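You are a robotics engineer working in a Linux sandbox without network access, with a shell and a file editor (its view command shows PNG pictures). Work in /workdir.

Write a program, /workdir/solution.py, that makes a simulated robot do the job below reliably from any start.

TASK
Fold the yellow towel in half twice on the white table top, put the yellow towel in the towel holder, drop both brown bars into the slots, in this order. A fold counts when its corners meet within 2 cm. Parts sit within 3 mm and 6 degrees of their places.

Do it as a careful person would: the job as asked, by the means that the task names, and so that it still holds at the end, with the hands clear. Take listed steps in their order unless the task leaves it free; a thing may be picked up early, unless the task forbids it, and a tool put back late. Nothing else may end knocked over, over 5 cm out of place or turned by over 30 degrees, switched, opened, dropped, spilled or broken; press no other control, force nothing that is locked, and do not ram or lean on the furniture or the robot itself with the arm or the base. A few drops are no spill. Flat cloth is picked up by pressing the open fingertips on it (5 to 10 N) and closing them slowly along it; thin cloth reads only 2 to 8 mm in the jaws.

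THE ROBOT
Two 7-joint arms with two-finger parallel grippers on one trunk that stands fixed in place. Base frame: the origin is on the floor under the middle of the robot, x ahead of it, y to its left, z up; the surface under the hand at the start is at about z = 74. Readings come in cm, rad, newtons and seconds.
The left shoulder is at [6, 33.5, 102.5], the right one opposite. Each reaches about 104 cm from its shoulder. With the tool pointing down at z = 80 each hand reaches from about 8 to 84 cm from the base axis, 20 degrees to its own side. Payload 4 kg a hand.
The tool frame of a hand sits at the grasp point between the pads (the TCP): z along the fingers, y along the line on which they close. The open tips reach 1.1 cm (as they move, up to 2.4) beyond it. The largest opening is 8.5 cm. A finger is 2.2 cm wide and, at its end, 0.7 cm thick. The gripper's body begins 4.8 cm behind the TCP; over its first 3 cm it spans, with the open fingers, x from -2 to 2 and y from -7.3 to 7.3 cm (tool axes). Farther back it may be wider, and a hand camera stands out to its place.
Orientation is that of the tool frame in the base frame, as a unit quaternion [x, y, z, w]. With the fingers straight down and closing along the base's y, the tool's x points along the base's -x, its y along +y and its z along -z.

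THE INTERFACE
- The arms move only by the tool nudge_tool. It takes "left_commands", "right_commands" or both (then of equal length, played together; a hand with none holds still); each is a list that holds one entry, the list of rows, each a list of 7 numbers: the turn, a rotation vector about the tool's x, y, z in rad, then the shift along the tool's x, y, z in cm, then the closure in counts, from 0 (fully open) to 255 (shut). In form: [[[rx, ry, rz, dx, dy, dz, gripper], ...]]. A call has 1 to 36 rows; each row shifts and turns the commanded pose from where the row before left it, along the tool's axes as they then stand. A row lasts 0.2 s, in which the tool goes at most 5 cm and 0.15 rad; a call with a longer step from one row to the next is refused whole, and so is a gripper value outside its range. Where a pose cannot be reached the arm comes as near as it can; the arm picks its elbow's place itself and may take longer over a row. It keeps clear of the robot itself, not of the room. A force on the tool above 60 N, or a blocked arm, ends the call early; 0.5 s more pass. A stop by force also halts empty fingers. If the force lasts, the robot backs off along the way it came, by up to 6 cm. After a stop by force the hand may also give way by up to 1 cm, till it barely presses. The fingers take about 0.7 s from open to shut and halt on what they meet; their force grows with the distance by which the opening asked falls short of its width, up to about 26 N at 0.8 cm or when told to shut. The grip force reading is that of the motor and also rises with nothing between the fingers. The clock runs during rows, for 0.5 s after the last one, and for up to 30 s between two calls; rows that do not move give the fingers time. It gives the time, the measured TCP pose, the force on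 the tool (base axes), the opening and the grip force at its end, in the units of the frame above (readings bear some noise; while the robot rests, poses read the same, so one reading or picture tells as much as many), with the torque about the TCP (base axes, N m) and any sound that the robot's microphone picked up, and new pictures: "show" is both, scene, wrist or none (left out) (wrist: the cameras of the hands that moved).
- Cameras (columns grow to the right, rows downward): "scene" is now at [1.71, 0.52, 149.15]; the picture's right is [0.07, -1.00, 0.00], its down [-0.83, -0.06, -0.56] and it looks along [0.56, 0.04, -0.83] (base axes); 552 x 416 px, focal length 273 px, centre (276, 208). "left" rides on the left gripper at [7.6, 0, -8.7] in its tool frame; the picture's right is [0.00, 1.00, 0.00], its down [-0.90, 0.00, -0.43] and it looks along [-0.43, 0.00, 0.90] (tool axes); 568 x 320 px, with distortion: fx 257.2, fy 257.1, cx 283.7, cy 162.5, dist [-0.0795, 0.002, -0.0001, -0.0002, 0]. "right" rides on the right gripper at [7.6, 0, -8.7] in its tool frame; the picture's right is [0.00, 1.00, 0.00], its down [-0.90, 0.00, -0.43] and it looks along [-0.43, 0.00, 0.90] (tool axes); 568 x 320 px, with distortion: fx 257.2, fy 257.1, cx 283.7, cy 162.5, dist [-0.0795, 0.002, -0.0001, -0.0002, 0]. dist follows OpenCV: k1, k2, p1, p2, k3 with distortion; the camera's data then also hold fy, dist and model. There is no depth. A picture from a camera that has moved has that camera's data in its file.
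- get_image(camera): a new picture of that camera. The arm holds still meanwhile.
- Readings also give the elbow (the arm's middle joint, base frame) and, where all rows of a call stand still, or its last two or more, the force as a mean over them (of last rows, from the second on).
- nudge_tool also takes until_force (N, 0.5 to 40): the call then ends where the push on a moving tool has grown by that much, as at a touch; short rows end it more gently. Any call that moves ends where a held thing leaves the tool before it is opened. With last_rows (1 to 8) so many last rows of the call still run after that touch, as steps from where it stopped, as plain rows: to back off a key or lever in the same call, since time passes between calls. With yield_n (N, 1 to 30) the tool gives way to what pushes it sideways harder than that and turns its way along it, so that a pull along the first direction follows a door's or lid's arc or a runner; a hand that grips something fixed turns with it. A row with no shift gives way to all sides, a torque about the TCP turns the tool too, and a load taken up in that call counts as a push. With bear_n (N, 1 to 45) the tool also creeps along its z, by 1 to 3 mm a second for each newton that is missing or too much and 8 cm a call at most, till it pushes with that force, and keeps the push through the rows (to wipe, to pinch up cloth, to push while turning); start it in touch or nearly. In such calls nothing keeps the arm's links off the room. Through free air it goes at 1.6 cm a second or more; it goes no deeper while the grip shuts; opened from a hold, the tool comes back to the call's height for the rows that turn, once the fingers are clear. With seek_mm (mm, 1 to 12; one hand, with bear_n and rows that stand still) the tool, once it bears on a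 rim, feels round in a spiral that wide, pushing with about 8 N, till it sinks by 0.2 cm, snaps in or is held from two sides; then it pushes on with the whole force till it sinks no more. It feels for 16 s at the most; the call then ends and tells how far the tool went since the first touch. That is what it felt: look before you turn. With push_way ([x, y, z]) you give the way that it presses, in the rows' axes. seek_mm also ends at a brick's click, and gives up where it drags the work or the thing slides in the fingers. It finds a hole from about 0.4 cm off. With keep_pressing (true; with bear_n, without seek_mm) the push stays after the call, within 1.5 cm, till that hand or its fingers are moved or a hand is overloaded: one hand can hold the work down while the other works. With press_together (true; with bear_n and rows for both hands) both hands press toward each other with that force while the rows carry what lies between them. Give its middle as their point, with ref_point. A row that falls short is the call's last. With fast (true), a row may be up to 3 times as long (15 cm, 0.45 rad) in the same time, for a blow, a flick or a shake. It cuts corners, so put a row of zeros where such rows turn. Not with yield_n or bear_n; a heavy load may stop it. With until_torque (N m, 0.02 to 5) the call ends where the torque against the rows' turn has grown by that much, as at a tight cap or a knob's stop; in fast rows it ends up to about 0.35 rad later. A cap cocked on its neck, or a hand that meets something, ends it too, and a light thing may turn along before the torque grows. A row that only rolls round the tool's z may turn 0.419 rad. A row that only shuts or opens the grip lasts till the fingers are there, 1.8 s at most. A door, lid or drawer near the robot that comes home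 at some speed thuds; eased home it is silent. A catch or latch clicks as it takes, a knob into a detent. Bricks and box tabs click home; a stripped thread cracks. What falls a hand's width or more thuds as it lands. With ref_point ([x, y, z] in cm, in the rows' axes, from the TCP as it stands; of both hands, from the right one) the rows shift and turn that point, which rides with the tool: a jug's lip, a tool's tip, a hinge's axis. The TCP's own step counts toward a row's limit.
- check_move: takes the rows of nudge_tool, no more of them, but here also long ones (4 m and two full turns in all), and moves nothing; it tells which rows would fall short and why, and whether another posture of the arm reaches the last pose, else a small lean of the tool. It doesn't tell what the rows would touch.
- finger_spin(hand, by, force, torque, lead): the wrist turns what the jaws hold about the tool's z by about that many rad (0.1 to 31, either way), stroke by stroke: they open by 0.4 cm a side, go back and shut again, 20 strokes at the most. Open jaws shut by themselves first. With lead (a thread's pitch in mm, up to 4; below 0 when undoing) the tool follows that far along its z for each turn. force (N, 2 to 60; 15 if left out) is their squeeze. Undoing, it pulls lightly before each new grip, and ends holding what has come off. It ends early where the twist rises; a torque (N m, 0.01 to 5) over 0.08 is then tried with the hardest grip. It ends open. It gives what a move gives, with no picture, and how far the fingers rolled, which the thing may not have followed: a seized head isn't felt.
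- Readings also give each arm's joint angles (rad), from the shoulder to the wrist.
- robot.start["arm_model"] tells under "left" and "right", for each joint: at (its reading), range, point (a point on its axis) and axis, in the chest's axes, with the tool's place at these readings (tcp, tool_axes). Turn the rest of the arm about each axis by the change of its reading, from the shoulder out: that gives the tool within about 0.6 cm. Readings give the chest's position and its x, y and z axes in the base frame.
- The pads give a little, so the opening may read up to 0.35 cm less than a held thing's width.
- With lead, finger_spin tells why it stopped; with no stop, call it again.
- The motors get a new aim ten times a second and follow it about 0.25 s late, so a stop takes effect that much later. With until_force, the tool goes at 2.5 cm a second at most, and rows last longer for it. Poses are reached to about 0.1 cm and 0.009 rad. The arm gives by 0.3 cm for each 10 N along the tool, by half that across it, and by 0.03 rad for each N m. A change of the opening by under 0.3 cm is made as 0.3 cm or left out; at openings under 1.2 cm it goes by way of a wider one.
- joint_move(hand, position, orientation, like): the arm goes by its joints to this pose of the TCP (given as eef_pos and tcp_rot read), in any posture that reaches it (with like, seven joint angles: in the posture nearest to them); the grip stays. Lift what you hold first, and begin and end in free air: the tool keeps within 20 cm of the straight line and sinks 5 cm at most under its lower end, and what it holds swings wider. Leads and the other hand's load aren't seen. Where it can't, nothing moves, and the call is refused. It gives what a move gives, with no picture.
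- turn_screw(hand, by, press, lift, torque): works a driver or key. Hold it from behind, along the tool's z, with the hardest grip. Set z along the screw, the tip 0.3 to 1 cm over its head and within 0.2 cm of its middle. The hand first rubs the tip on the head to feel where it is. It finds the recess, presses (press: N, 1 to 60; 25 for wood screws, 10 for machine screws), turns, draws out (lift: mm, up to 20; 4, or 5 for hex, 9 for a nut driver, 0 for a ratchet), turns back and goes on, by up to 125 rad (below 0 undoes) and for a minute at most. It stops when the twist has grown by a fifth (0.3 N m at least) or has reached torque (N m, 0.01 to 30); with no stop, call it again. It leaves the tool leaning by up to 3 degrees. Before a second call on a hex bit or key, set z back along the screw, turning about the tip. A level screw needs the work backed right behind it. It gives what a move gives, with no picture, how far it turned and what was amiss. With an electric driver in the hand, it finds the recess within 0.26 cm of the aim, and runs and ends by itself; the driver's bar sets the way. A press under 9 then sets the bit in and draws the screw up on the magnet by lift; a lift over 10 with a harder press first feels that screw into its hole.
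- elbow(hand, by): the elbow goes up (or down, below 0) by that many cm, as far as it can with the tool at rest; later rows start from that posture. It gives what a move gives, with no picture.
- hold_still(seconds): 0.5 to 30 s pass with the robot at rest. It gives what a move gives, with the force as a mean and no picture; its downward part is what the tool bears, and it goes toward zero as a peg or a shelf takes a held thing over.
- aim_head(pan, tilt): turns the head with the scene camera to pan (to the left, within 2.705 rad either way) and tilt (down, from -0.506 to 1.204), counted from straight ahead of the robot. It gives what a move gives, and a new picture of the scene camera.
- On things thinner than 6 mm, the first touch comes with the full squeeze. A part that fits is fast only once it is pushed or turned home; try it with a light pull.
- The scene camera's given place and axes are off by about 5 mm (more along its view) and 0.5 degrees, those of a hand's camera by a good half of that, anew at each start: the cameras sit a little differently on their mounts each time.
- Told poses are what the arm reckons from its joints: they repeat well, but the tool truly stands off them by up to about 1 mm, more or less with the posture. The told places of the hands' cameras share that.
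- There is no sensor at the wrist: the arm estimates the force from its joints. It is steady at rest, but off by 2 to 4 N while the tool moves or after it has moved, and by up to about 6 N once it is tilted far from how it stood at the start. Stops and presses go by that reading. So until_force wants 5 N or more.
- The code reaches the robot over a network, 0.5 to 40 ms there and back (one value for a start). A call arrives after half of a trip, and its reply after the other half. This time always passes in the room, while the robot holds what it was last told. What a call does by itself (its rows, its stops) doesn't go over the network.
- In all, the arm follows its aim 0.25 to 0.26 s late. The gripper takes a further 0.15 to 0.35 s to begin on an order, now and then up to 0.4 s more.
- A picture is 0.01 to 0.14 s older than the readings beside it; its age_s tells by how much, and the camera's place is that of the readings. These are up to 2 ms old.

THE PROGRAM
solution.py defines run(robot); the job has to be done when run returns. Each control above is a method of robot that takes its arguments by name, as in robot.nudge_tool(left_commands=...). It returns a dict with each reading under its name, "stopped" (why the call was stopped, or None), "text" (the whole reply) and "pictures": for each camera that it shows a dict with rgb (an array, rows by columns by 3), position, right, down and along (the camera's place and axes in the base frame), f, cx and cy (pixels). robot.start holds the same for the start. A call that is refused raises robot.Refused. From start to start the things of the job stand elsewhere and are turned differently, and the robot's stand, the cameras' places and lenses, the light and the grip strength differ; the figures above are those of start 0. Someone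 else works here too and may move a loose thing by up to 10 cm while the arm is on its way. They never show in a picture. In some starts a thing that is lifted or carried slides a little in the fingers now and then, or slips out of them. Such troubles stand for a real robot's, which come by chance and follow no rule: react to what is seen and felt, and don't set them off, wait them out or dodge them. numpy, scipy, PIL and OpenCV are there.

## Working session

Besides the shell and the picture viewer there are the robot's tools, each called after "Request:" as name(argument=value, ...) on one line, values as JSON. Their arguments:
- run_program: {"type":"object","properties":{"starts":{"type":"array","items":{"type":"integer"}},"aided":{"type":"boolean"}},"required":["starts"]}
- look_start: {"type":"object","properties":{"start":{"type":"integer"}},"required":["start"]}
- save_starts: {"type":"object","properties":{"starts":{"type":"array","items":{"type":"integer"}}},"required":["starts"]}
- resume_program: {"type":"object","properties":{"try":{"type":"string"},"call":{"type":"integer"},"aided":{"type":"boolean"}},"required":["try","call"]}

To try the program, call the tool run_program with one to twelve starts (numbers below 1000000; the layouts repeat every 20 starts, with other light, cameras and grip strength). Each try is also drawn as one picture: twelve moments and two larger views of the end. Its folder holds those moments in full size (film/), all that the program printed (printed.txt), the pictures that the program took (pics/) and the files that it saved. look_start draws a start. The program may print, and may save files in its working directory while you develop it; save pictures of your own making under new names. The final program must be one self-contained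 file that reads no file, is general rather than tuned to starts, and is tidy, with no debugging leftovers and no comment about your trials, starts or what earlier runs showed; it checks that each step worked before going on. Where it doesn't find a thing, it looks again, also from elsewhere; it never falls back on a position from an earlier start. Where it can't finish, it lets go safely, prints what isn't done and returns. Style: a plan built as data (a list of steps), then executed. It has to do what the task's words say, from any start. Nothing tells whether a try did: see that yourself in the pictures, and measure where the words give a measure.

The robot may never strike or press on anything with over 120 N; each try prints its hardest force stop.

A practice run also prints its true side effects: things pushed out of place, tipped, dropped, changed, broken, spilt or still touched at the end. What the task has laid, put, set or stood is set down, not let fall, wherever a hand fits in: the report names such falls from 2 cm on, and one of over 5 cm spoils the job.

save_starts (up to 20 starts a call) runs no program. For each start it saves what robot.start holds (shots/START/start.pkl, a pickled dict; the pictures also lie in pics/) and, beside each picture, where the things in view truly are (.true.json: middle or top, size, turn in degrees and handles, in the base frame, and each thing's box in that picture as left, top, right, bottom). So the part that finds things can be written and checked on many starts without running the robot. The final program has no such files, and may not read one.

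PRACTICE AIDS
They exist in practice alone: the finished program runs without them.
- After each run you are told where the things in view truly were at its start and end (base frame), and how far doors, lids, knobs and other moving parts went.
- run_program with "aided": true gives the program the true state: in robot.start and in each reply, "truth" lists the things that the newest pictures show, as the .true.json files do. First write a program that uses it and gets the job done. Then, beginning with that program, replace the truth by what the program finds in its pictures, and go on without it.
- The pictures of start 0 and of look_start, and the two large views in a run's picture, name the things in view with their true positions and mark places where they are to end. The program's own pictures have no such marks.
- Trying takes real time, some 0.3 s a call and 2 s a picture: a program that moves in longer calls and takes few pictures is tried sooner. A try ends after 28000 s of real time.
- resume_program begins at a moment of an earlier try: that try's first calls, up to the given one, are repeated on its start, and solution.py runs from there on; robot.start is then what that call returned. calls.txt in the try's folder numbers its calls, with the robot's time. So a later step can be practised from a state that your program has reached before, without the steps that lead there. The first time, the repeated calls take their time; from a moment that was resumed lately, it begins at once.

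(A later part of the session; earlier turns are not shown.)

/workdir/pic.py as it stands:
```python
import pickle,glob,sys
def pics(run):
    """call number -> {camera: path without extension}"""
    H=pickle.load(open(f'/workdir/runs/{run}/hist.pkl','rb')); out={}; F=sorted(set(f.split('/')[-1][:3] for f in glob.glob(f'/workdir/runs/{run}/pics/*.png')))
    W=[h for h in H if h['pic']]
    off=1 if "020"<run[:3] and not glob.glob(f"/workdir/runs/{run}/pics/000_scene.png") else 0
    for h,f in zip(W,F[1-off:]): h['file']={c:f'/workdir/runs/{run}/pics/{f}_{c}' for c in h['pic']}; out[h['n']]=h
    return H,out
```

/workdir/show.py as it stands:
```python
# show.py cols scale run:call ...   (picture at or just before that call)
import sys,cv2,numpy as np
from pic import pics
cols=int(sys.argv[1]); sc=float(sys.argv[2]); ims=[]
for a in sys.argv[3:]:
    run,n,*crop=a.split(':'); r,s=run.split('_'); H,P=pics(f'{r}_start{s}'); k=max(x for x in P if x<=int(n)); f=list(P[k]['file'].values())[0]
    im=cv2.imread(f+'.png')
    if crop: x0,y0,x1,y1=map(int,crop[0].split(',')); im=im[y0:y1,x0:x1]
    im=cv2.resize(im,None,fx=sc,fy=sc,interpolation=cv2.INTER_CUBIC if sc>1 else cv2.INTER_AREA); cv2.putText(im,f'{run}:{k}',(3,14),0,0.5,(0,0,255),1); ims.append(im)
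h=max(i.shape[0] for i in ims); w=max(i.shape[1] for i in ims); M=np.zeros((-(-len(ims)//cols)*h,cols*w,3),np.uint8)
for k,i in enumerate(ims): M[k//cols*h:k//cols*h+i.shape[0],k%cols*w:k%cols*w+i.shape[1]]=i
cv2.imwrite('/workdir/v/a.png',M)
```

Request:
run_program(starts=[80,81,82,83,84,85,86,87,88,89,90,91], aided=true)

```text
start 80: the program ran to its end; ended at 212 s after 104 calls; force stops 0; side effects: none; picture: runs/070_start80/film.png
truly, at the start (base frame, cm): yellow towel middle [60.0, -1.5, 74.1], its own corners [[74.7, 19.3, 74.1], [45.4, 19.3, 74.1], [45.3, -22.1, 74.1], [74.6, -22.4, 74.1]], 99% lying open; white table top top [73.5, -21.5, 74.0], turned 90.0 degrees; towel holder top [59.0, 35.5, 74.8], turned 90.0 degrees; holder bar middle [58.5, -27.9, 75.0], turned -179.0 degrees; holder bar middle [60.3, -37.8, 75.0], turned 179.0 degrees; towel holder middle [59.0, 35.5, 77.0], turned -90.0 degrees; teal mailer left inner wall middle [53.5, -43.8, 74.1], turned to 0.0 degrees (shut 90.0, open 0.0)
truly, at the end (base frame, cm): yellow towel middle [59.0, 34.9, 75.6], its own corners [[49.0, 41.3, 75.4], [49.0, 40.8, 74.9], [49.3, 41.2, 75.0], [49.2, 41.2, 75.2]], 21% lying open; towel holder top [59.0, 35.5, 74.8], turned 90.0 degrees; towel holder middle [59.0, 35.5, 77.0], turned -90.0 degrees
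truly, parts that move: teal mailer left inner wall turns from 90 (shut) to 0 (open) degrees: 0 at the start, 0 to 0 on the way, 0 at the end; teal mailer front wall turns from 90 (shut) to 0 (open) degrees: 0 at the start, 0 to 0 on the way, 0 at the end; teal mailer left front ear turns from 90 (shut) to 0 (open) degrees: -0 at the start, -0 to -0 on the way, -0 at the end; teal mailer right front ear turns from 90 (shut) to 0 (open) degrees: -0 at the start, -0 to -0 on the way, -0 at the end; teal mailer left outer wall turns from 90 (shut) to 0 (open) degrees: -0 at the start, -0 to -0 on the way, -0 at the end; teal mailer left wall top turns from 90 (shut) to 0 (open) degrees: 0 at the start, 0 to 0 on the way, 0 at the end; teal mailer right outer wall turns from 90 (shut) to 0 (open) degrees: -0 at the start, -0 to -0 on the way, -0 at the end; teal mailer right wall top turns from 90 (shut) to 0 (open) degrees: 0 at the start, 0 to 0 on the way, 0 at the end
Done.

start 81: the program ran to its end; ended at 206 s after 108 calls; force stops 0; side effects: none; picture: runs/070_start81/film.png
truly, at the start (base frame, cm): yellow towel middle [43.3, -4.2, 74.1], its own corners [[56.6, 17.5, 74.1], [27.4, 15.6, 74.1], [30.0, -25.7, 74.1], [59.2, -24.1, 74.1]], 100% lying open; white table top top [53.5, -26.5, 74.0], turned 90.0 degrees; towel holder top [39.0, 30.5, 74.8], turned 90.0 degrees; holder bar middle [51.8, -33.0, 75.0], turned 176.0 degrees; holder bar middle [38.9, -39.4, 75.0], turned 176.0 degrees; towel holder middle [39.0, 30.5, 77.0], turned -90.0 degrees; teal mailer left inner wall middle [33.5, -48.8, 74.1], turned to 0.0 degrees (shut 90.0, open 0.0); teal mailer left wall top middle [33.5, -51.8, 74.1], turned to 0.0 degrees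 (shut 90.0, open 0.0); teal mailer left back ear middle [41.4, -55.4, 74.1], turned to 0.0 degrees (shut 90.0, open 0.0); teal mailer left lid wing middle [49.6, -56.6, 74.1], turned to 0.0 degrees (shut 90.0, open 0.0); teal mailer left outer wall middle [33.5, -54.7, 74.1], turned to -0.0 degrees (shut 90.0, open 0.0)
truly, at the end (base frame, cm): yellow towel middle [39.1, 30.5, 75.7], its own corners [[28.7, 36.5, 75.4], [28.9, 36.1, 75.0], [29.1, 36.2, 75.1], [29.0, 36.3, 75.2]], 21% lying open; towel holder top [39.0, 30.5, 74.8], turned 90.0 degrees; teal mailer right front ear middle [25.6, -76.6, 74.1], turned to -0.0 degrees (shut 90.0, open 0.0); teal mailer front wall middle [25.5, -66.0, 74.1], turned to 0.0 degrees (shut 90.0, open 0.0); teal mailer right outer wall middle [33.5, -77.2, 74.1], turned to -0.0 degrees (shut 90.0, open 0.0); teal mailer right wall top middle [33.5, -80.2, 74.1], turned to 0.0 degrees (shut 90.0, open 0.0); teal mailer right inner wall middle [33.5, -83.2, 74.1], turned to 0.0 degrees (shut 90.0, open 0.0); teal mailer middle [33.5, -66.0, 74.1], turned -90.0 degrees; towel holder middle [39.0, 30.5, 77.0], turned -90.0 degrees; sesame brittle packet middle [38.5, -93.2, 75.3], turned -2.0 degrees; teal mailer right back ear middle [41.4, -76.6, 74.1], turned to 0.0 degrees (shut 90.0, open 0.0)
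truly, parts that move: teal mailer left inner wall turns from 90 (shut) to 0 (open) degrees: 0 at the start, 0 to 0 on the way, 0 at the end; teal mailer left wall top turns from 90 (shut) to 0 (open) degrees: 0 at the start, 0 to 0 on the way, 0 at the end; teal mailer left back ear turns from 90 (shut) to 0 (open) degrees: 0 at the start, 0 to 0 on the way, 0 at the end; teal mailer left lid wing turns from 90 (shut) to 0 (open) degrees: 0 at the start, 0 to 0 on the way, 0 at the end; teal mailer left outer wall turns from 90 (shut) to 0 (open) degrees: -0 at the start, -0 to -0 on the way, -0 at the end; teal mailer back wall turns from 90 (shut) to 0 (open) degrees: -0 at the start, -0 to -0 on the way, -0 at the end; teal mailer left front ear turns from 90 (shut) to 0 (open) degrees: -0 at the start, -0 to -0 on the way, -0 at the end; teal mailer front wall turns from 90 (shut) to 0 (open) degrees: 0 at the start, 0 to 0 on the way, 0 at the end
Done.

start 82: the program ran to its end; ended at 211 s after 108 calls; force stops 0; side effects: none; picture: runs/070_start82/film.png
truly, at the start (base frame, cm): yellow towel middle [40.0, -1.5, 74.1], its own corners [[54.7, 19.3, 74.1], [25.4, 19.3, 74.1], [25.3, -22.1, 74.1], [54.6, -22.4, 74.1]], 99% lying open; white table top top [53.5, -21.5, 74.0], turned 90.0 degrees; towel holder top [39.0, 35.5, 74.8], turned 90.0 degrees; holder bar middle [54.0, -26.9, 75.0], turned -176.0 degrees; holder bar middle [37.5, -38.6, 75.0], turned 171.0 degrees; towel holder middle [39.0, 35.5, 77.0], turned -90.0 degrees; teal mailer left inner wall middle [33.5, -43.8, 74.1], turned to 0.0 degrees (shut 90.0, open 0.0)
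truly, at the end (base frame, cm): yellow towel middle [38.7, 35.3, 75.4], its own corners [[28.4, 41.8, 75.4], [28.7, 41.5, 74.9], [28.6, 41.4, 75.0], [28.5, 41.5, 75.2]], 24% lying open; towel holder top [39.0, 35.5, 74.8], turned 90.0 degrees; teal mailer right front ear middle [25.6, -71.6, 74.1], turned to -0.0 degrees (shut 90.0, open 0.0); teal mailer front wall middle [25.5, -61.0, 74.1], turned to 0.0 degrees (shut 90.0, open 0.0); teal mailer right inner wall middle [33.5, -78.2, 74.1], turned to 0.0 degrees (shut 90.0, open 0.0); teal mailer right wall top middle [33.5, -75.2, 74.1], turned to 0.0 degrees (shut 90.0, open 0.0); teal mailer right outer wall middle [33.5, -72.3, 74.1], turned to -0.0 degrees (shut 90.0, open 0.0); teal mailer middle [33.5, -61.0, 74.1], turned -90.0 degrees; towel holder middle [39.0, 35.5, 77.0], turned -90.0 degrees; sesame brittle packet middle [38.5, -88.2, 75.3], turned -2.0 degrees; teal mailer right back ear middle [41.4, -71.6, 74.1], turned to 0.0 degrees (shut 90.0, open 0.0)
truly, parts that move: teal mailer left inner wall turns from 90 (shut) to 0 (open) degrees: 0 at the start, 0 to 0 on the way, 0 at the end; teal mailer back wall turns from 90 (shut) to 0 (open) degrees: -0 at the start, -0 to -0 on the way, -0 at the end; teal mailer left outer wall turns from 90 (shut) to 0 (open) degrees: -0 at the start, -0 to -0 on the way, -0 at the end; teal mailer left back ear turns from 90 (shut) to 0 (open) degrees: 0 at the start, 0 to 0 on the way, 0 at the end; teal mailer front wall turns from 90 (shut) to 0 (open) degrees: 0 at the start, 0 to 0 on the way, 0 at the end; teal mailer left wall top turns from 90 (shut) to 0 (open) degrees: 0 at the start, 0 to 0 on the way, 0 at the end; teal mailer left front ear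 turns from 90 (shut) to 0 (open) degrees: -0 at the start, -0 to -0 on the way, -0 at the end; teal mailer lid turns from 90 (shut) to 0 (open) degrees: -0 at the start, -0 to -0 on the way, -0 at the end
Done.

start 83: the program ran to its end; ended at 204 s after 104 calls; force stops 0; side effects: none; picture: runs/070_start83/film.png
truly, at the start (base frame, cm): yellow towel middle [60.8, 4.1, 74.1], its own corners [[71.4, 27.3, 74.1], [42.6, 21.9, 74.1], [50.2, -18.8, 74.1], [79.0, -13.7, 74.1]], 100% lying open; white table top top [68.5, -16.5, 74.0], turned 90.0 degrees; towel holder top [54.0, 40.5, 74.8], turned 90.0 degrees; holder bar middle [55.6, -23.9, 75.0], turned 179.0 degrees; holder bar middle [51.8, -32.0, 75.0], turned 176.0 degrees; towel holder middle [54.0, 40.5, 77.0], turned -90.0 degrees; teal mailer left inner wall middle [48.5, -38.8, 74.1], turned to 0.0 degrees (shut 90.0, open 0.0); teal mailer left wall top middle [48.5, -41.7, 74.1], turned to 0.0 degrees (shut 90.0, open 0.0)
truly, at the end (base frame, cm): yellow towel middle [53.8, 40.2, 75.6], its own corners [[43.5, 46.3, 75.6], [43.7, 46.0, 74.9], [44.0, 46.1, 75.0], [44.1, 46.3, 75.3]], 22% lying open; towel holder top [54.0, 40.5, 74.8], turned 90.0 degrees; towel holder middle [54.0, 40.5, 77.0], turned -90.0 degrees
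truly, parts that move: teal mailer left inner wall turns from 90 (shut) to 0 (open) degrees: 0 at the start, 0 to 0 on the way, 0 at the end; teal mailer left wall top turns from 90 (shut) to 0 (open) degrees: 0 at the start, 0 to 0 on the way, 0 at the end; teal mailer front wall turns from 90 (shut) to 0 (open) degrees: 0 at the start, 0 to 0 on the way, 0 at the end; teal mailer right front ear turns from 90 (shut) to 0 (open) degrees: -0 at the start, -0 to -0 on the way, -0 at the end; teal mailer left front ear turns from 90 (shut) to 0 (open) degrees: -0 at the start, -0 to -0 on the way, -0 at the end; teal mailer right outer wall turns from 90 (shut) to 0 (open) degrees: -0 at the start, -0 to -0 on the way, -0 at the end; teal mailer right wall top turns from 90 (shut) to 0 (open) degrees: 0 at the start, 0 to 0 on the way, 0 at the end; teal mailer left outer wall turns from 90 (shut) to 0 (open) degrees: -0 at the start, -0 to -0 on the way, -0 at the end
Done.

start 84: the program ran to its end; ended at 253 s after 132 calls; force stops 0; side effects: none; picture: runs/070_start84/film.png
truly, at the start (base frame, cm): yellow towel middle [45.0, -6.5, 74.1], its own corners [[59.6, 14.3, 74.1], [30.4, 14.3, 74.1], [30.4, -27.1, 74.1], [59.7, -27.4, 74.1]], 99% lying open; white table top top [58.5, -26.5, 74.0], turned 90.0 degrees; towel holder top [44.0, 30.5, 74.8], turned 90.0 degrees; holder bar middle [41.3, -28.9, 75.0], turned 180.0 degrees; holder bar middle [40.6, -39.2, 75.0], turned 151.0 degrees; towel holder middle [44.0, 30.5, 77.0], turned -90.0 degrees; teal mailer left inner wall middle [38.5, -48.8, 74.1], turned to 0.0 degrees (shut 90.0, open 0.0); teal mailer left wall top middle [38.5, -51.7, 74.1], turned to 0.0 degrees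 (shut 90.0, open 0.0); teal mailer left back ear middle [46.4, -55.4, 74.1], turned to 0.0 degrees (shut 90.0, open 0.0); teal mailer left outer wall middle [38.5, -54.7, 74.1], turned to -0.0 degrees (shut 90.0, open 0.0); teal mailer left lid wing middle [54.6, -56.6, 74.1], turned to 0.0 degrees (shut 90.0, open 0.0)
truly, at the end (base frame, cm): yellow towel middle [43.6, 30.0, 75.5], its own corners [[33.4, 35.6, 75.4], [33.6, 36.0, 74.9], [33.1, 36.3, 75.1], [34.5, 37.2, 75.2]], 24% lying open; towel holder top [44.0, 30.5, 74.8], turned 90.0 degrees; teal mailer right front ear middle [30.6, -76.6, 74.1], turned to -0.0 degrees (shut 90.0, open 0.0); teal mailer front wall middle [30.5, -66.0, 74.1], turned to 0.0 degrees (shut 90.0, open 0.0); towel holder middle [44.0, 30.5, 77.0], turned -90.0 degrees; teal mailer right outer wall middle [38.5, -77.2, 74.1], turned to -0.0 degrees (shut 90.0, open 0.0); teal mailer right wall top middle [38.5, -80.2, 74.1], turned to 0.0 degrees (shut 90.0, open 0.0); teal mailer right inner wall middle [38.5, -83.2, 74.1], turned to 0.0 degrees (shut 90.0, open 0.0); teal mailer middle [38.5, -66.0, 74.1], turned -90.0 degrees
truly, parts that move: teal mailer left inner wall turns from 90 (shut) to 0 (open) degrees: 0 at the start, 0 to 0 on the way, 0 at the end; teal mailer left wall top turns from 90 (shut) to 0 (open) degrees: 0 at the start, 0 to 0 on the way, 0 at the end; teal mailer left back ear turns from 90 (shut) to 0 (open) degrees: 0 at the start, 0 to 0 on the way, 0 at the end; teal mailer left outer wall turns from 90 (shut) to 0 (open) degrees: -0 at the start, -0 to -0 on the way, -0 at the end; teal mailer left lid wing turns from 90 (shut) to 0 (open) degrees: 0 at the start, 0 to 0 on the way, 0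 at the end; teal mailer left front ear turns from 90 (shut) to 0 (open) degrees: -0 at the start, -0 to -0 on the way, -0 at the end; teal mailer front wall turns from 90 (shut) to 0 (open) degrees: 0 at the start, 0 to 0 on the way, 0 at the end; teal mailer back wall turns from 90 (shut) to 0 (open) degrees: -0 at the start, -0 to -0 on the way, -0 at the end
fold the towel in half again: the lower layer is not in the fingers
Done.

start 85: the program ran to its end; ended at 247 s after 132 calls; force stops 0; side effects: none; picture: runs/070_start85/film.png
truly, at the start (base frame, cm): yellow towel middle [50.0, 3.5, 74.1], its own corners [[64.6, 24.3, 74.1], [35.4, 24.3, 74.1], [35.4, -17.1, 74.1], [64.7, -17.4, 74.1]], 99% lying open; white table top top [63.5, -16.5, 74.0], turned 90.0 degrees; towel holder top [49.0, 40.5, 74.8], turned 90.0 degrees; holder bar middle [42.3, -20.3, 75.0], turned -175.0 degrees; holder bar middle [54.1, -27.3, 75.0], turned -167.0 degrees; towel holder middle [49.0, 40.5, 77.0], turned -90.0 degrees; teal mailer left inner wall middle [43.5, -38.8, 74.1], turned to 0.0 degrees (shut 90.0, open 0.0); teal mailer left wall top middle [43.5, -41.7, 74.1], turned to 0.0 degrees (shut 90.0, open 0.0); teal mailer left outer wall middle [43.5, -44.7, 74.1], turned to -0.0 degrees (shut 90.0, open 0.0); teal mailer left front ear middle [35.6, -45.4, 74.1], turned to -0.0 degrees (shut 90.0, open 0.0); teal mailer left back ear middle [51.4, -45.4, 74.1], turned to 0.0 degrees (shut 90.0, open 0.0)
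truly, at the end (base frame, cm): yellow towel middle [49.4, 40.3, 75.6], its own corners [[38.5, 45.8, 75.3], [39.6, 46.5, 74.9], [40.5, 47.6, 75.1], [40.1, 47.7, 75.3]], 23% lying open; towel holder top [49.0, 40.5, 74.8], turned 90.0 degrees; teal mailer right front ear middle [35.6, -66.6, 74.1], turned to -0.0 degrees (shut 90.0, open 0.0); towel holder middle [49.0, 40.5, 77.0], turned -90.0 degrees
truly, parts that move: teal mailer left inner wall turns from 90 (shut) to 0 (open) degrees: 0 at the start, 0 to 0 on the way, 0 at the end; teal mailer left wall top turns from 90 (shut) to 0 (open) degrees: 0 at the start, 0 to 0 on the way, 0 at the end; teal mailer left outer wall turns from 90 (shut) to 0 (open) degrees: -0 at the start, -0 to -0 on the way, -0 at the end; teal mailer left front ear turns from 90 (shut) to 0 (open) degrees: -0 at the start, -0 to -0 on the way, -0 at the end; teal mailer left back ear turns from 90 (shut) to 0 (open) degrees: 0 at the start, 0 to 0 on the way, 0 at the end; teal mailer front wall turns from 90 (shut) to 0 (open) degrees: 0 at the start, 0 to 0 on the way, 0 at the end; teal mailer right front ear turns from 90 (shut) to 0 (open) degrees: -0 at the start, -0 to -0 on the way, -0 at the end; teal mailer right outer wall turns from 90 (shut) to 0 (open) degrees: -0 at the start, -0 to -0 on the way, -0 at the end
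fold the towel in half again: stopped in row 4 (right hand): the held thing left the tool; the commanded pose is now the measured one
Done.

start 86: the program ran to its end; ended at 208 s after 104 calls; force stops 0; side effects: none; picture: runs/070_start86/film.png
truly, at the start (base frame, cm): yellow towel middle [50.0, -1.5, 74.1], its own corners [[64.7, 19.3, 74.1], [35.4, 19.3, 74.1], [35.3, -22.1, 74.1], [64.6, -22.4, 74.1]], 99% lying open; white table top top [63.5, -21.5, 74.0], turned 90.0 degrees; towel holder top [49.0, 35.5, 74.8], turned 90.0 degrees; holder bar middle [43.8, -25.8, 75.0], turned 174.0 degrees; holder bar middle [51.7, -37.4, 75.0], turned 157.0 degrees; towel holder middle [49.0, 35.5, 77.0], turned -90.0 degrees; teal mailer left inner wall middle [43.5, -43.8, 74.1], turned to 0.0 degrees (shut 90.0, open 0.0); teal mailer left wall top middle [43.5, -46.8, 74.1], turned to 0.0 degrees (shut 90.0, open 0.0); teal mailer left back ear middle [51.4, -50.4, 74.1], turned to 0.0 degrees (shut 90.0, open 0.0); teal mailer left outer wall middle [43.5, -49.7, 74.1], turned to -0.0 degrees (shut 90.0, open 0.0); teal mailer left lid wing middle [59.6, -51.6, 74.1], turned to 0.0 degrees (shut 90.0, open 0.0)
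truly, at the end (base frame, cm): yellow towel middle [49.1, 35.5, 75.7], its own corners [[38.7, 41.5, 75.3], [38.9, 41.0, 74.9], [39.2, 41.3, 75.0], [39.2, 41.4, 75.2]], 21% lying open; towel holder top [49.0, 35.5, 74.8], turned 90.0 degrees; teal mailer right front ear middle [35.6, -71.6, 74.1], turned to -0.0 degrees (shut 90.0, open 0.0); teal mailer front wall middle [35.5, -61.0, 74.1], turned to 0.0 degrees (shut 90.0, open 0.0); towel holder middle [49.0, 35.5, 77.0], turned -90.0 degrees; teal mailer right inner wall middle [43.5, -78.2, 74.1], turned to 0.0 degrees (shut 90.0, open 0.0); teal mailer right wall top middle [43.5, -75.2, 74.1], turned to 0.0 degrees (shut 90.0, open 0.0)
truly, parts that move: teal mailer left inner wall turns from 90 (shut) to 0 (open) degrees: 0 at the start, 0 to 0 on the way, 0 at the end; teal mailer left wall top turns from 90 (shut) to 0 (open) degrees: 0 at the start, 0 to 0 on the way, 0 at the end; teal mailer left back ear turns from 90 (shut) to 0 (open) degrees: 0 at the start, 0 to 0 on the way, 0 at the end; teal mailer left outer wall turns from 90 (shut) to 0 (open) degrees: -0 at the start, -0 to -0 on the way, -0 at the end; teal mailer left lid wing turns from 90 (shut) to 0 (open) degrees: 0 at the start, 0 to 0 on the way, 0 at the end; teal mailer front wall turns from 90 (shut) to 0 (open) degrees: 0 at the start, 0 to 0 on the way, 0 at the end; teal mailer left front ear turns from 90 (shut) to 0 (open) degrees: -0 at the start, -0 to -0 on the way, -0 at the end; teal mailer right front ear turns from 90 (shut) to 0 (open) degrees: -0 at the start, -0 to -0 on the way, -0 at the end
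Done.

start 87: the program ran to its end; ended at 205 s after 104 calls; force stops 0; side effects: none; picture: runs/070_start87/film.png
truly, at the start (base frame, cm): yellow towel middle [53.7, -10.5, 74.1], its own corners [[68.9, 9.9, 74.1], [39.7, 10.7, 74.1], [38.4, -30.7, 74.1], [67.7, -31.8, 74.1]], 100% lying open; white table top top [68.5, -31.5, 74.0], turned 90.0 degrees; towel holder top [54.0, 25.5, 74.8], turned 90.0 degrees; holder bar middle [57.7, -40.4, 75.0], turned -177.0 degrees; holder bar middle [55.8, -47.4, 75.0], turned -11.0 degrees; towel holder middle [54.0, 25.5, 77.0], turned -90.0 degrees; teal mailer left inner wall middle [48.5, -53.8, 74.1], turned to 0.0 degrees (shut 90.0, open 0.0); teal mailer left wall top middle [48.5, -56.7, 74.1], turned to 0.0 degrees (shut 90.0, open 0.0)
truly, at the end (base frame, cm): yellow towel middle [54.2, 25.0, 75.7], its own corners [[44.3, 31.5, 76.4], [44.4, 29.7, 75.9], [44.7, 31.4, 75.8], [44.7, 31.4, 76.1]], 20% lying open; towel holder top [54.0, 25.5, 74.8], turned 90.0 degrees; towel holder middle [54.0, 25.5, 77.0], turned -90.0 degrees; teal mailer right front ear middle [40.6, -81.6, 74.1], turned to -0.0 degrees (shut 90.0, open 0.0); teal mailer front wall middle [40.5, -71.0, 74.1], turned to 0.0 degrees (shut 90.0, open 0.0)
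truly, parts that move: teal mailer left inner wall turns from 90 (shut) to 0 (open) degrees: 0 at the start, 0 to 0 on the way, 0 at the end; teal mailer left wall top turns from 90 (shut) to 0 (open) degrees: 0 at the start, 0 to 0 on the way, 0 at the end; teal mailer left front ear turns from 90 (shut) to 0 (open) degrees: -0 at the start, -0 to -0 on the way, -0 at the end; teal mailer left outer wall turns from 90 (shut) to 0 (open) degrees: -0 at the start, -0 to -0 on the way, -0 at the end; teal mailer front wall turns from 90 (shut) to 0 (open) degrees: 0 at the start, 0 to 0 on the way, 0 at the end; teal mailer left back ear turns from 90 (shut) to 0 (open) degrees: 0 at the start, 0 to 0 on the way, 0 at the end; teal mailer right front ear turns from 90 (shut) to 0 (open) degrees: -0 at the start, -0 to -0 on the way, -0 at the end; teal mailer back wall turns from 90 (shut) to 0 (open) degrees: -0 at the start, -0 to -0 on the way, -0 at the end
Done.

start 88: the program ran to its end; ended at 207 s after 104 calls; force stops 0; side effects: none; picture: runs/070_start88/film.png
truly, at the start (base frame, cm): yellow towel middle [45.0, -6.5, 74.1], its own corners [[59.6, 14.3, 74.1], [30.4, 14.3, 74.1], [30.4, -27.1, 74.1], [59.7, -27.4, 74.1]], 99% lying open; white table top top [58.5, -26.5, 74.0], turned 90.0 degrees; towel holder top [44.0, 30.5, 74.8], turned 90.0 degrees; holder bar middle [45.9, -32.8, 75.0], turned 1.0 degrees; holder bar middle [51.3, -44.0, 75.0], turned 168.0 degrees; towel holder middle [44.0, 30.5, 77.0], turned -90.0 degrees; teal mailer left inner wall middle [38.5, -48.8, 74.1], turned to 0.0 degrees (shut 90.0, open 0.0); teal mailer left wall top middle [38.5, -51.7, 74.1], turned to 0.0 degrees (shut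 90.0, open 0.0); teal mailer left back ear middle [46.4, -55.4, 74.1], turned to 0.0 degrees (shut 90.0, open 0.0); teal mailer left outer wall middle [38.5, -54.7, 74.1], turned to -0.0 degrees (shut 90.0, open 0.0); teal mailer left lid wing middle [54.6, -56.6, 74.1], turned to 0.0 degrees (shut 90.0, open 0.0); teal mailer left front ear middle [30.6, -55.4, 74.1], turned to -0.0 degrees (shut 90.0, open 0.0)
truly, at the end (base frame, cm): yellow towel middle [43.8, 30.5, 75.8], its own corners [[33.7, 36.8, 75.2], [35.4, 34.9, 74.9], [34.1, 36.5, 74.9], [33.9, 36.5, 75.1]], 20% lying open; towel holder top [44.0, 30.5, 74.8], turned 90.0 degrees; teal mailer right front ear middle [30.6, -76.6, 74.1], turned to -0.0 degrees (shut 90.0, open 0.0); teal mailer front wall middle [30.5, -66.0, 74.1], turned to 0.0 degrees (shut 90.0, open 0.0); towel holder middle [44.0, 30.5, 77.0], turned -90.0 degrees; teal mailer right outer wall middle [38.5, -77.2, 74.1], turned to -0.0 degrees (shut 90.0, open 0.0); teal mailer right wall top middle [38.5, -80.2, 74.1], turned to 0.0 degrees (shut 90.0, open 0.0); teal mailer right inner wall middle [38.5, -83.2, 74.1], turned to 0.0 degrees (shut 90.0, open 0.0); teal mailer middle [38.5, -66.0, 74.1], turned -90.0 degrees
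truly, parts that move: teal mailer left inner wall turns from 90 (shut) to 0 (open) degrees: 0 at the start, 0 to 0 on the way, 0 at the end; teal mailer left wall top turns from 90 (shut) to 0 (open) degrees: 0 at the start, 0 to 0 on the way, 0 at the end; teal mailer left back ear turns from 90 (shut) to 0 (open) degrees: 0 at the start, 0 to 0 on the way, 0 at the end; teal mailer left outer wall turns from 90 (shut) to 0 (open) degrees: -0 at the start, -0 to -0 on the way, -0 at the end; teal mailer left lid wing turns from 90 (shut) to 0 (open) degrees: 0 at the start, 0 to 0 on the way, 0 at the end; teal mailer left front ear turns from 90 (shut) to 0 (open) degrees: -0 at the start, -0 to -0 on the way, -0 at the end; teal mailer front wall turns from 90 (shut) to 0 (open) degrees: 0 at the start, 0 to 0 on the way, 0 at the end; teal mailer back wall turns from 90 (shut) to 0 (open) degrees: -0 at the start, -0 to -0 on the way, -0 at the end
Done.

start 89: the program ran to its end; ended at 202 s after 104 calls; force stops 0; side effects: none; picture: runs/070_start89/film.png
truly, at the start (base frame, cm): yellow towel middle [43.0, -4.9, 74.1], its own corners [[57.6, 16.0, 74.1], [28.3, 15.8, 74.1], [28.4, -25.6, 74.1], [57.7, -25.7, 74.1]], 99% lying open; white table top top [58.5, -26.5, 74.0], turned 90.0 degrees; towel holder top [44.0, 30.5, 74.8], turned 90.0 degrees; holder bar middle [38.5, -34.3, 75.0], turned -172.0 degrees; holder bar middle [43.5, -41.4, 75.0], turned -4.0 degrees; towel holder middle [44.0, 30.5, 77.0], turned -90.0 degrees; teal mailer left inner wall middle [38.5, -48.8, 74.1], turned to 0.0 degrees (shut 90.0, open 0.0); teal mailer left wall top middle [38.5, -51.7, 74.1], turned to 0.0 degrees (shut 90.0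, open 0.0); teal mailer left back ear middle [46.4, -55.4, 74.1], turned to 0.0 degrees (shut 90.0, open 0.0); teal mailer left outer wall middle [38.5, -54.7, 74.1], turned to -0.0 degrees (shut 90.0, open 0.0); teal mailer left lid wing middle [54.6, -56.6, 74.1], turned to 0.0 degrees (shut 90.0, open 0.0)
truly, at the end (base frame, cm): yellow towel middle [44.2, 29.6, 75.3], its own corners [[34.1, 36.6, 75.4], [34.2, 36.4, 74.9], [34.5, 36.5, 75.0], [34.5, 36.4, 75.2]], 25% lying open; towel holder top [44.0, 30.5, 74.8], turned 90.0 degrees; teal mailer right front ear middle [30.6, -76.6, 74.1], turned to -0.0 degrees (shut 90.0, open 0.0); teal mailer front wall middle [30.5, -66.0, 74.1], turned to 0.0 degrees (shut 90.0, open 0.0); towel holder middle [44.0, 30.5, 77.0], turned -90.0 degrees; teal mailer right outer wall middle [38.5, -77.2, 74.1], turned to -0.0 degrees (shut 90.0, open 0.0); teal mailer right wall top middle [38.5, -80.2, 74.1], turned to 0.0 degrees (shut 90.0, open 0.0); teal mailer right inner wall middle [38.5, -83.2, 74.1], turned to 0.0 degrees (shut 90.0, open 0.0); teal mailer middle [38.5, -66.0, 74.1], turned -90.0 degrees
truly, parts that move: teal mailer left inner wall turns from 90 (shut) to 0 (open) degrees: 0 at the start, 0 to 0 on the way, 0 at the end; teal mailer left wall top turns from 90 (shut) to 0 (open) degrees: 0 at the start, 0 to 0 on the way, 0 at the end; teal mailer left back ear turns from 90 (shut) to 0 (open) degrees: 0 at the start, 0 to 0 on the way, 0 at the end; teal mailer left outer wall turns from 90 (shut) to 0 (open) degrees: -0 at the start, -0 to -0 on the way, -0 at the end; teal mailer left lid wing turns from 90 (shut) to 0 (open) degrees: 0 at the start, 0 to 0 on the way, 0 at the end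; teal mailer left front ear turns from 90 (shut) to 0 (open) degrees: -0 at the start, -0 to -0 on the way, -0 at the end; teal mailer front wall turns from 90 (shut) to 0 (open) degrees: 0 at the start, 0 to 0 on the way, 0 at the end; teal mailer back wall turns from 90 (shut) to 0 (open) degrees: -0 at the start, -0 to -0 on the way, -0 at the end
Done.

start 90: the program ran to its end; ended at 212 s after 113 calls; force stops 0; side effects: none; picture: runs/070_start90/film.png
truly, at the start (base frame, cm): yellow towel middle [49.3, -10.2, 74.1], its own corners [[62.6, 11.5, 74.1], [33.4, 9.6, 74.1], [36.0, -31.7, 74.1], [65.3, -30.1, 74.1]], 100% lying open; white table top top [63.5, -31.5, 74.0], turned 90.0 degrees; towel holder top [49.0, 25.5, 74.8], turned 90.0 degrees; holder bar middle [46.4, -37.8, 75.0], turned -172.0 degrees; holder bar middle [46.1, -45.5, 75.0], turned -175.0 degrees; towel holder middle [49.0, 25.5, 77.0], turned -90.0 degrees; teal mailer left inner wall middle [43.5, -53.8, 74.1], turned to 0.0 degrees (shut 90.0, open 0.0); teal mailer left wall top middle [43.5, -56.7, 74.1], turned to 0.0 degrees (shut 90.0, open 0.0); teal mailer left outer wall middle [43.5, -59.7, 74.1], turned to -0.0 degrees (shut 90.0, open 0.0); teal mailer left back ear middle [51.4, -60.4, 74.1], turned to 0.0 degrees (shut 90.0, open 0.0); teal mailer left front ear middle [35.6, -60.4, 74.1], turned to -0.0 degrees (shut 90.0, open 0.0); teal mailer left lid wing middle [59.6, -61.6, 74.1], turned to 0.0 degrees (shut 90.0, open 0.0); teal mailer back wall middle [51.6, -71.0, 74.1], turned to -0.0 degrees (shut 90.0, open 0.0); teal mailer middle [43.5, -71.0, 74.1], turned -90.0 degrees; teal mailer lid middle [59.5, -71.0, 74.1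], turned to -0.0 degrees (shut 90.0, open 0.0); teal mailer front wall middle [35.5, -71.0, 74.1], turned to 0.0 degrees (shut 90.0, open 0.0)
truly, at the end (base frame, cm): yellow towel middle [53.4, -0.4, 74.6], its own corners [[38.9, 3.4, 74.2], [39.9, 4.8, 74.1], [54.2, -0.1, 74.1], [55.8, 10.6, 74.1]], 34% lying open; white table top top [63.5, -31.5, 74.0], turned 90.0 degrees; towel holder top [49.0, 25.5, 74.8], turned 90.0 degrees; holder bar middle [46.4, -37.8, 75.0], turned -172.0 degrees; holder bar middle [46.1, -45.5, 75.0], turned -175.0 degrees; teal mailer right front ear middle [35.6, -81.6, 74.1], turned to -0.0 degrees (shut 90.0, open 0.0); teal mailer front wall middle [35.5, -71.0, 74.1], turned to 0.0 degrees (shut 90.0, open 0.0); towel holder middle [49.0, 25.5, 77.0], turned -90.0 degrees; teal mailer right outer wall middle [43.5, -82.2, 74.1], turned to -0.0 degrees (shut 90.0, open 0.0)
truly, parts that move: teal mailer left inner wall turns from 90 (shut) to 0 (open) degrees: 0 at the start, 0 to 0 on the way, 0 at the end; teal mailer left wall top turns from 90 (shut) to 0 (open) degrees: 0 at the start, 0 to 0 on the way, 0 at the end; teal mailer left outer wall turns from 90 (shut) to 0 (open) degrees: -0 at the start, -0 to -0 on the way, -0 at the end; teal mailer left back ear turns from 90 (shut) to 0 (open) degrees: 0 at the start, 0 to 0 on the way, 0 at the end; teal mailer left front ear turns from 90 (shut) to 0 (open) degrees: -0 at the start, -0 to -0 on the way, -0 at the end; teal mailer left lid wing turns from 90 (shut) to 0 (open) degrees: 0 at the start, 0 to 0 on the way, 0 at the end; teal mailer back wall turns from 90 (shut) to 0 (open) degrees: -0 at the start, -0 to -0 on the way, -0 at the end; teal mailer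 lid turns from 90 (shut) to 0 (open) degrees: -0 at the start, -0 to -0 on the way, -0 at the end
fold the towel in half again: the lower layer is not in the fingers
fold the towel in half again: the towel does not lie folded once
Not done: fold the towel in half again; put the towel in the holder

start 91: the program ran to its end; ended at 252 s after 132 calls; force stops 0; side effects: none; picture: runs/070_start91/film.png
truly, at the start (base frame, cm): yellow towel middle [55.0, -1.5, 74.1], its own corners [[69.6, 19.3, 74.1], [40.4, 19.3, 74.1], [40.4, -22.1, 74.1], [69.7, -22.4, 74.1]], 99% lying open; white table top top [68.5, -21.5, 74.0], turned 90.0 degrees; towel holder top [54.0, 35.5, 74.8], turned 90.0 degrees; holder bar middle [62.4, -27.2, 75.0], turned -172.0 degrees; holder bar middle [55.7, -37.3, 75.0], turned -10.0 degrees; towel holder middle [54.0, 35.5, 77.0], turned -90.0 degrees; teal mailer left inner wall middle [48.5, -43.8, 74.1], turned to 0.0 degrees (shut 90.0, open 0.0); teal mailer left wall top middle [48.5, -46.7, 74.1], turned to 0.0 degrees (shut 90.0, open 0.0); teal mailer left outer wall middle [48.5, -49.7, 74.1], turned to -0.0 degrees (shut 90.0, open 0.0); teal mailer left back ear middle [56.4, -50.4, 74.1], turned to 0.0 degrees (shut 90.0, open 0.0); teal mailer left front ear middle [40.6, -50.4, 74.1], turned to -0.0 degrees (shut 90.0, open 0.0); teal mailer left lid wing middle [64.6, -51.6, 74.1], turned to 0.0 degrees (shut 90.0, open 0.0)
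truly, at the end (base frame, cm): yellow towel middle [53.2, 34.9, 75.6], its own corners [[42.3, 39.8, 75.3], [43.0, 41.3, 74.9], [43.5, 41.4, 75.1], [43.6, 41.5, 75.4]], 23% lying open; towel holder top [54.0, 35.5, 74.8], turned 90.0 degrees; teal mailer right front ear middle [40.6, -71.6, 74.1], turned to -0.0 degrees (shut 90.0, open 0.0); towel holder middle [54.0, 35.5, 77.0], turned -90.0 degrees
truly, parts that move: teal mailer left inner wall turns from 90 (shut) to 0 (open) degrees: 0 at the start, 0 to 0 on the way, 0 at the end; teal mailer left wall top turns from 90 (shut) to 0 (open) degrees: 0 at the start, 0 to 0 on the way, 0 at the end; teal mailer left outer wall turns from 90 (shut) to 0 (open) degrees: -0 at the start, -0 to -0 on the way, -0 at the end; teal mailer left back ear turns from 90 (shut) to 0 (open) degrees: 0 at the start, 0 to 0 on the way, 0 at the end; teal mailer left front ear turns from 90 (shut) to 0 (open) degrees: -0 at the start, -0 to -0 on the way, -0 at the end; teal mailer left lid wing turns from 90 (shut) to 0 (open) degrees: 0 at the start, 0 to 0 on the way, 0 at the end; teal mailer front wall turns from 90 (shut) to 0 (open) degrees: 0 at the start, 0 to 0 on the way, 0 at the end; teal mailer right front ear turns from 90 (shut) to 0 (open) degrees: -0 at the start, -0 to -0 on the way, -0 at the end
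fold the towel in half again: the lower layer is not in the fingers
Done.
```

```bash
cd /workdir; python3 t17.py 070 | cut -c1-150; grep -h "PRINT\|Error" runs/070*/log.txt | sort | uniq -c
```

```text
070_start80 VAR SECOND_PRESS=7; SECOND_GRIP=Grip((8.6,-9.55),(np.pi,0))
    F1 lat R -0.39 L -0.18 in 0.9 1.2 g0.33/0.27 take [2.1 1.7 1.7 1.3] far [0.8 0.0] near [0.5 0.4] skew -0.1
    F2 lat R -0.01/-0.22 L -0.01 in 1.1/0.5 g0.48/0.48 take [1.7 1.8 1.6 1.6] y [-0.2 -0.5 -1.3] x [0.2 0.4 0.1] M 1.4
    T  in [1.8 1.6 1.4 1.6] len [6.5 5.3 6.1 6.4] g0.72/0.72 take [0.1 0.3 0.1 0.3] y [-0.1 -0.1 -0.5] x [0.2 0.3 0.0] M 0.7
070_start81 VAR SECOND_PRESS=12; SECOND_GRIP=Grip((8.6,-9.55),(np.pi,0))
    F1 lat R  0.10 L -0.02 in 1.1 1.4 g0.28/0.31 take [1.7 1.6 1.9 1.6] far [0.3 -0.1] near [0.3 0.4] skew 0.4
    F2 lat R  0.14/-0.01 L  0.14 in 1.4/1.1 g0.36/0.39 take [1.7 1.8 1.7 1.4] y [-0.2 -0.4 -1.1] x [0.3 0.4 0.1] M 1.2
    T  in [1.9 1.7 1.5 1.6] len [6.4 5.3 6.0 6.2] g0.67/0.67 take [-0.1 -0.2 -0.2 -0.2] y [-0.2 -0.3 -0.4] x [0.3 0.4 0.2] M 0.6
070_start82 VAR SECOND_PRESS=7; pass
    F1 lat R -0.11 L -0.12 in 1.0 1.5 g0.32/0.28 take [1.7 1.5 1.7 1.7] far [0.4 0.0] near [0.5 0.4] skew 0.0
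    F2 lat R  0.21/ 0.01 L  0.21 in 2.3/1.9 g0.39/0.44 take [1.4 1.8 1.8 1.3] y [-0.2 -0.2 -1.0] x [0.3 0.6 0.2] M 1.1
    T  in [2.0 1.8 1.4 1.7] len [6.6 5.6 6.4 6.4] g1.13/0.87 take [0.1 0.2 0.2 0.2] y [-0.3 -0.4 -0.3] x [0.1 0.2 0.3] M 0.7
070_start83 VAR SECOND_PRESS=12; pass
    F1 lat R -0.29 L -0.37 in 0.9 1.5 g0.26/0.26 take [2.1 1.6 1.6 1.5] far [1.1 0.0] near [0.4 0.3] skew -0.5
    F2 lat R -0.16/-0.32 L -0.16 in 2.4/1.7 g0.36/0.43 take [1.6 1.8 1.7 1.5] y [0.0 -0.4 -0.9] x [0.6 0.5 0.1] M 1.1
    T  in [2.0 1.8 1.5 1.4] len [6.7 5.8 6.3 6.7] g0.69/0.76 take [-0.0 -0.1 -0.1 -0.2] y [0.0 -0.2 -0.3] x [0.6 0.5 0.2] M 0.8
070_start84 VAR SECOND_PRESS=7; SECOND_GRIP=Grip((8.6,-7.65),(np.pi,0))
    F1 lat R -0.31 L -0.21 in 0.7 1.6 g0.27/0.24 take [1.8 1.6 1.7 1.7] far [0.4 -0.1] near [0.5 0.4] skew 0.0
    F2 lat R -0.11/-0.26 L -0.11 in 3.1/2.7 g0.48/0.27 take [1.8 1.8 0.6 0.4] y [1.6 0.9 0.5] x [1.4 0.5 0.2] M 2.1
    F2 lat R  0.53/ 0.06 L  0.53 in 3.5/2.5 g0.33/0.39 take [1.0 1.4 1.7 1.3] y [1.6 0.9 0.5] x [1.4 0.5 0.2] M 2.1
    T  in [1.9 1.7 1.4 0.5] len [5.8 6.3 6.7 7.4] g1.08/0.72 take [0.3 0.7 0.8 0.5] y [1.6 0.7 0.4] x [1.1 -0.3 0.2] M 2.0
070_start85 VAR SECOND_PRESS=12; SECOND_GRIP=Grip((8.6,-7.65),(np.pi,0))
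    F1 lat R -0.27 L -0.33 in 0.8 1.6 g0.28/0.28 take [1.7 1.5 1.7 1.7] far [0.3 -0.1] near [0.5 0.4] skew 0.0
    F2 lat R  0.22/ 0.06 L  0.22 in 3.1/2.7 g0.48/0.44 take [1.8 1.9 1.7 1.4] y [1.7 1.1 0.4] x [1.6 1.6 1.6] M 2.3
    F2 lat R  0.34/-0.03 L  0.34 in 3.1/2.6 g0.32/0.76 take [1.3 1.8 1.8 1.2] y [1.7 1.1 0.4] x [1.6 1.6 1.6] M 2.3
    T  in [2.4 0.8 0.8 0.7] len [6.1 6.5 7.2 7.8] g0.72/0.68 take [0.3 0.5 0.4 0.2] y [1.9 1.8 0.7] x [1.6 2.0 1.1] M 2.7
070_start86 VAR SECOND_PRESS=7; SECOND_GRIP=Grip((8.6,-9.55),(np.pi,0))
    F1 lat R -0.14 L -0.18 in 0.7 1.7 g0.27/0.24 take [1.8 1.5 1.8 1.7] far [0.4 0.0] near [0.6 0.4] skew 0.0
    F2 lat R  0.04/-0.16 L  0.04 in 1.2/0.7 g0.32/0.35 take [1.5 1.8 1.7 1.5] y [-0.1 -0.5 -1.3] x [0.4 0.5 0.0] M 1.4
    T  in [1.6 1.6 1.1 1.2] len [6.6 5.3 6.1 6.5] g0.76/0.73 take [-0.1 0.3 0.1 0.2] y [-0.1 -0.2 -0.5] x [0.5 0.5 0.2] M 0.7
070_start87 VAR SECOND_PRESS=12; SECOND_GRIP=Grip((8.6,-9.55),(np.pi,0))
    F1 lat R -0.08 L -0.14 in 0.9 1.3 g0.32/0.28 take [2.1 1.6 1.7 1.4] far [0.6 0.0] near [0.5 0.3] skew -0.2
    F2 lat R -0.00/-0.16 L -0.00 in 1.3/0.7 g0.45/0.49 take [1.7 1.8 1.8 1.6] y [-0.2 -0.3 -1.0] x [0.3 0.4 -0.1] M 1.1
    T  in [1.5 1.6 1.1 1.2] len [6.5 5.5 6.2 6.3] g0.77/0.66 take [-0.0 -0.1 -0.2 -0.2] y [-0.1 -0.1 -1.8] x [0.4 0.4 0.1] M 1.9
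070_start88 VAR SECOND_PRESS=7; pass
    F1 lat R -0.16 L -0.13 in 0.9 1.5 g0.29/0.29 take [1.8 1.6 1.7 1.6] far [0.4 -0.1] near [0.3 0.3] skew 0.1
    F2 lat R  0.01/-0.09 L  0.01 in 2.4/2.0 g0.48/0.43 take [1.5 1.8 1.8 1.3] y [0.0 -0.2 -2.0] x [0.5 0.7 1.7] M 2.6
    T  in [2.1 0.4 1.4 1.6] len [6.3 4.3 6.1 6.3] g0.84/0.72 take [-0.3 -0.0 -0.1 -0.2] y [-0.3 -0.3 -1.9] x [0.2 0.4 1.7] M 2.6
070_start89 VAR SECOND_PRESS=12; pass
    F1 lat R  0.10 L -0.12 in 0.8 1.5 g0.23/0.23 take [1.9 1.4 1.8 1.5] far [0.3 -0.1] near [0.5 0.3] skew 0.0
    F2 lat R  0.25/ 0.15 L  0.25 in 2.2/1.8 g0.35/0.41 take [1.5 1.9 1.7 1.5] y [-0.1 -0.5 -1.3] x [0.5 0.7 0.1] M 1.4
      (stop)
070_start90 VAR SECOND_PRESS=7; SECOND_GRIP=Grip((8.6,-7.65),(np.pi,0))
    F1 lat R -0.07 L -0.04 in 0.9 1.5 g0.28/0.28 take [1.7 1.5 1.7 1.6] far [0.4 -0.1] near [0.6 0.4] skew -0.1
    F2 lat R  0.04/-0.12 L  0.04 in 3.2/2.7 g0.40/0.40 take [1.7 1.8 0.9 0.6] y [7.2 -3.5 1.4] x [16.9 15.3 1.0] M 18.4
    F2 lat R  0.57/ 0.26 L  0.57 in 3.3/2.3 g1.05/1.12 take [1.2 1.4 1.6 1.5] y [7.2 -3.5 1.4] x [16.9 15.3 1.0] M 18.4
070_start91 VAR SECOND_PRESS=12; SECOND_GRIP=Grip((8.6,-7.65),(np.pi,0))
    F1 lat R -0.01 L -0.04 in 0.9 1.4 g0.28/0.28 take [1.8 1.5 1.8 1.6] far [0.3 0.0] near [0.6 0.4] skew 0.0
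    F2 lat R  0.10/-0.10 L  0.10 in 3.3/2.8 g0.32/0.40 take [1.9 1.8 1.7 1.6] y [1.6 1.0 0.8] x [1.3 1.4 1.2] M 2.1
    F2 lat R  0.30/-0.21 L  0.30 in 3.3/3.0 g0.48/0.52 take [2.0 1.8 1.6 1.5] y [1.6 1.0 0.8] x [1.3 1.4 1.2] M 2.1
    T  in [3.2 2.0 1.8 1.9] len [5.3 6.1 6.3 6.9] g0.80/0.76 take [-0.0 0.3 0.4 0.2] y [1.7 1.6 1.5] x [1.3 1.2 0.7] M 2.1
     11   PRINT Done.
      1   PRINT Not done: fold the towel in half again; put the towel in the holder
      1   PRINT fold the towel in half again: stopped in row 4 (right hand): the held thing left the tool; the commanded pose is now the measured one
      3   PRINT fold the towel in half again: the lower layer is not in the fingers
      1   PRINT fold the towel in half again: the towel does not lie folded once
```

```bash
cd /workdir && cat runs/070_start88/log.txt | cut -c1-170; cat runs/070_start87/log.txt | tail -9 | cut -c1-170; cat runs/070_start89/log.txt | tail -9 | cut -c1-170; python3 show.py 3 1.3 070_88:59:140,60,430,300 070_88:69:100,30,470,320 070_87:59:140,60,430,300 070_82:59:140,60,430,300 070_87:85:100,30,470,320 070_87:98:100,30,470,320
```

```text
VAR SECOND_PRESS=7; pass
#0 t=0 find the holder
 #6 holder [0.26,0.25] -0.13 -90.0 [44.0,30.5]
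  mount [0.15,-0.1,-0.12] [-0.0,0.03,-0.44]
 #18 holder [0.09,0.03] -0.09 -90.0 [44.0,30.5]
#18 t=25 fold the towel in half
 #24 towel sides [28.4,41.6,30.0,41.5] mid-err [-0.0,-0.0] own [[0.1,-41.7,0.0],[-29.2,-41.4,0.0],[-29.2,0.0,0.0]] F1 41.7 41.4 M 51.0 top 75.0
   #32 gaps 0.29 0.29 6.2 8.5
   #34 hang [[-0.2,-0.1,0.0],[-29.6,0.7,0.7],[-29.7,1.0,0.6]] gaps 0.29 0.29 7.2 8.0
 #44 towel sides [20.4,29.5,20.6,29.4] mid-err [-0.0,-0.1] own [[0.4,-0.1,-0.1],[0.4,-29.7,-0.1],[0.1,-30.0,0.1]] F1 0.4 0.5 M 30.0 top 75.2
#44 t=92 fold the towel in half again
 #48 towel sides [20.4,29.4,20.5,29.4] mid-err [0.0,-0.1] own [[0.4,-0.1,-0.1],[0.4,-29.7,-0.1],[0.1,-30.0,0.1]] F1 0.4 0.5 M 30.0 top 75.2
   #56 gaps 0.48 0.43 9.8 35.3
   #58 hang [[0.4,0.0,-0.1],[0.7,-26.1,-0.1],[0.4,-26.4,0.1]] gaps 0.48 0.43 10.4 35.9
   #60 hang [[0.3,-0.2,0.0],[0.4,-1.4,-0.1],[0.0,-1.6,-0.1]] gaps 0.48 0.43 9.9 36.2
 #70 towel sides [20.5,14.7,21.3,14.8] mid-err [-0.1,-0.1] own [[0.5,0.0,-0.2],[0.7,-0.2,-0.3],[1.7,-2.0,-0.3]] F1 0.5 2.1 M 2.6 top 76.0
#70 t=138 put the towel in the holder
 #74 towel sides [20.6,14.7,21.1,14.8] mid-err [-0.1,-0.2] own [[0.5,0.0,-0.2],[0.7,-0.2,-0.3],[1.7,-2.0,-0.3]] F1 0.5 2.1 M 2.6 top 76.0
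   #82 gaps 0.84 0.72 21.1 32.6
   #84 hang [[0.4,-0.2,0.0],[0.6,-1.2,0.0],[1.2,-1.3,-0.1]] gaps 0.77 0.67 19.0 31.5
   #86 left hand out of reach, approached as far as the arm can: row 1
 #97 holder [0.11,0.06] -0.09 -90.0 [44.0,30.5]
 #97 stowed True M 2.6 mid [-0.2,0.0] top 78.4
#97 t=196 take the hands away
  PRINT Done.
#70 t=136 put the towel in the holder
 #74 towel sides [20.5,14.8,21.6,15.0] mid-err [-0.2,-0.2] own [[0.3,-0.2,-0.2],[0.4,-0.3,-0.4],[-0.1,-1.0,-0.5]] F1 0.4 0.9 M 1.1 top 76.0
   #82 gaps 0.77 0.66 37.7 31.2
   #84 hang [[0.4,-0.2,-0.1],[0.5,-0.3,-0.2],[0.4,-0.7,-0.3]] gaps 0.73 0.63 36.2 29.7
   #86 left hand out of reach, approached as far as the arm can: row 1
 #97 holder [-0.08,0.03] 0.03 -90.0 [54.0,25.5]
 #97 stowed True M 1.9 mid [0.2,-0.5] top 78.3
#97 t=193 take the hands away
  PRINT Done.
 #74 towel sides [20.5,14.9,21.6,15.0] mid-err [-0.0,-0.1] own [[0.5,-0.1,-0.2],[0.7,-0.5,-0.3],[0.1,-1.3,-0.5]] F1 0.5 1.0 M 1.4 top 75.7
   #80 STOP stopped in row 8 (left hand): the held thing left the tool; the commanded pose is now the measured one
   #82 gaps 0.75 0.87 35.8 28.4
   #84 hang [[0.6,-0.1,-0.3],[0.8,-0.4,-0.3],[0.3,-1.0,-0.6]] gaps 0.72 0.67 34.4 38.0
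   #86 left hand out of reach, approached as far as the arm can: row 1
 #97 holder [0.0,0.06] 0.04 -90.0 [44.0,30.5]
 #97 stowed True M 0.6 mid [0.2,-0.9] top 77.6
#97 t=191 take the hands away
  PRINT Done.
```

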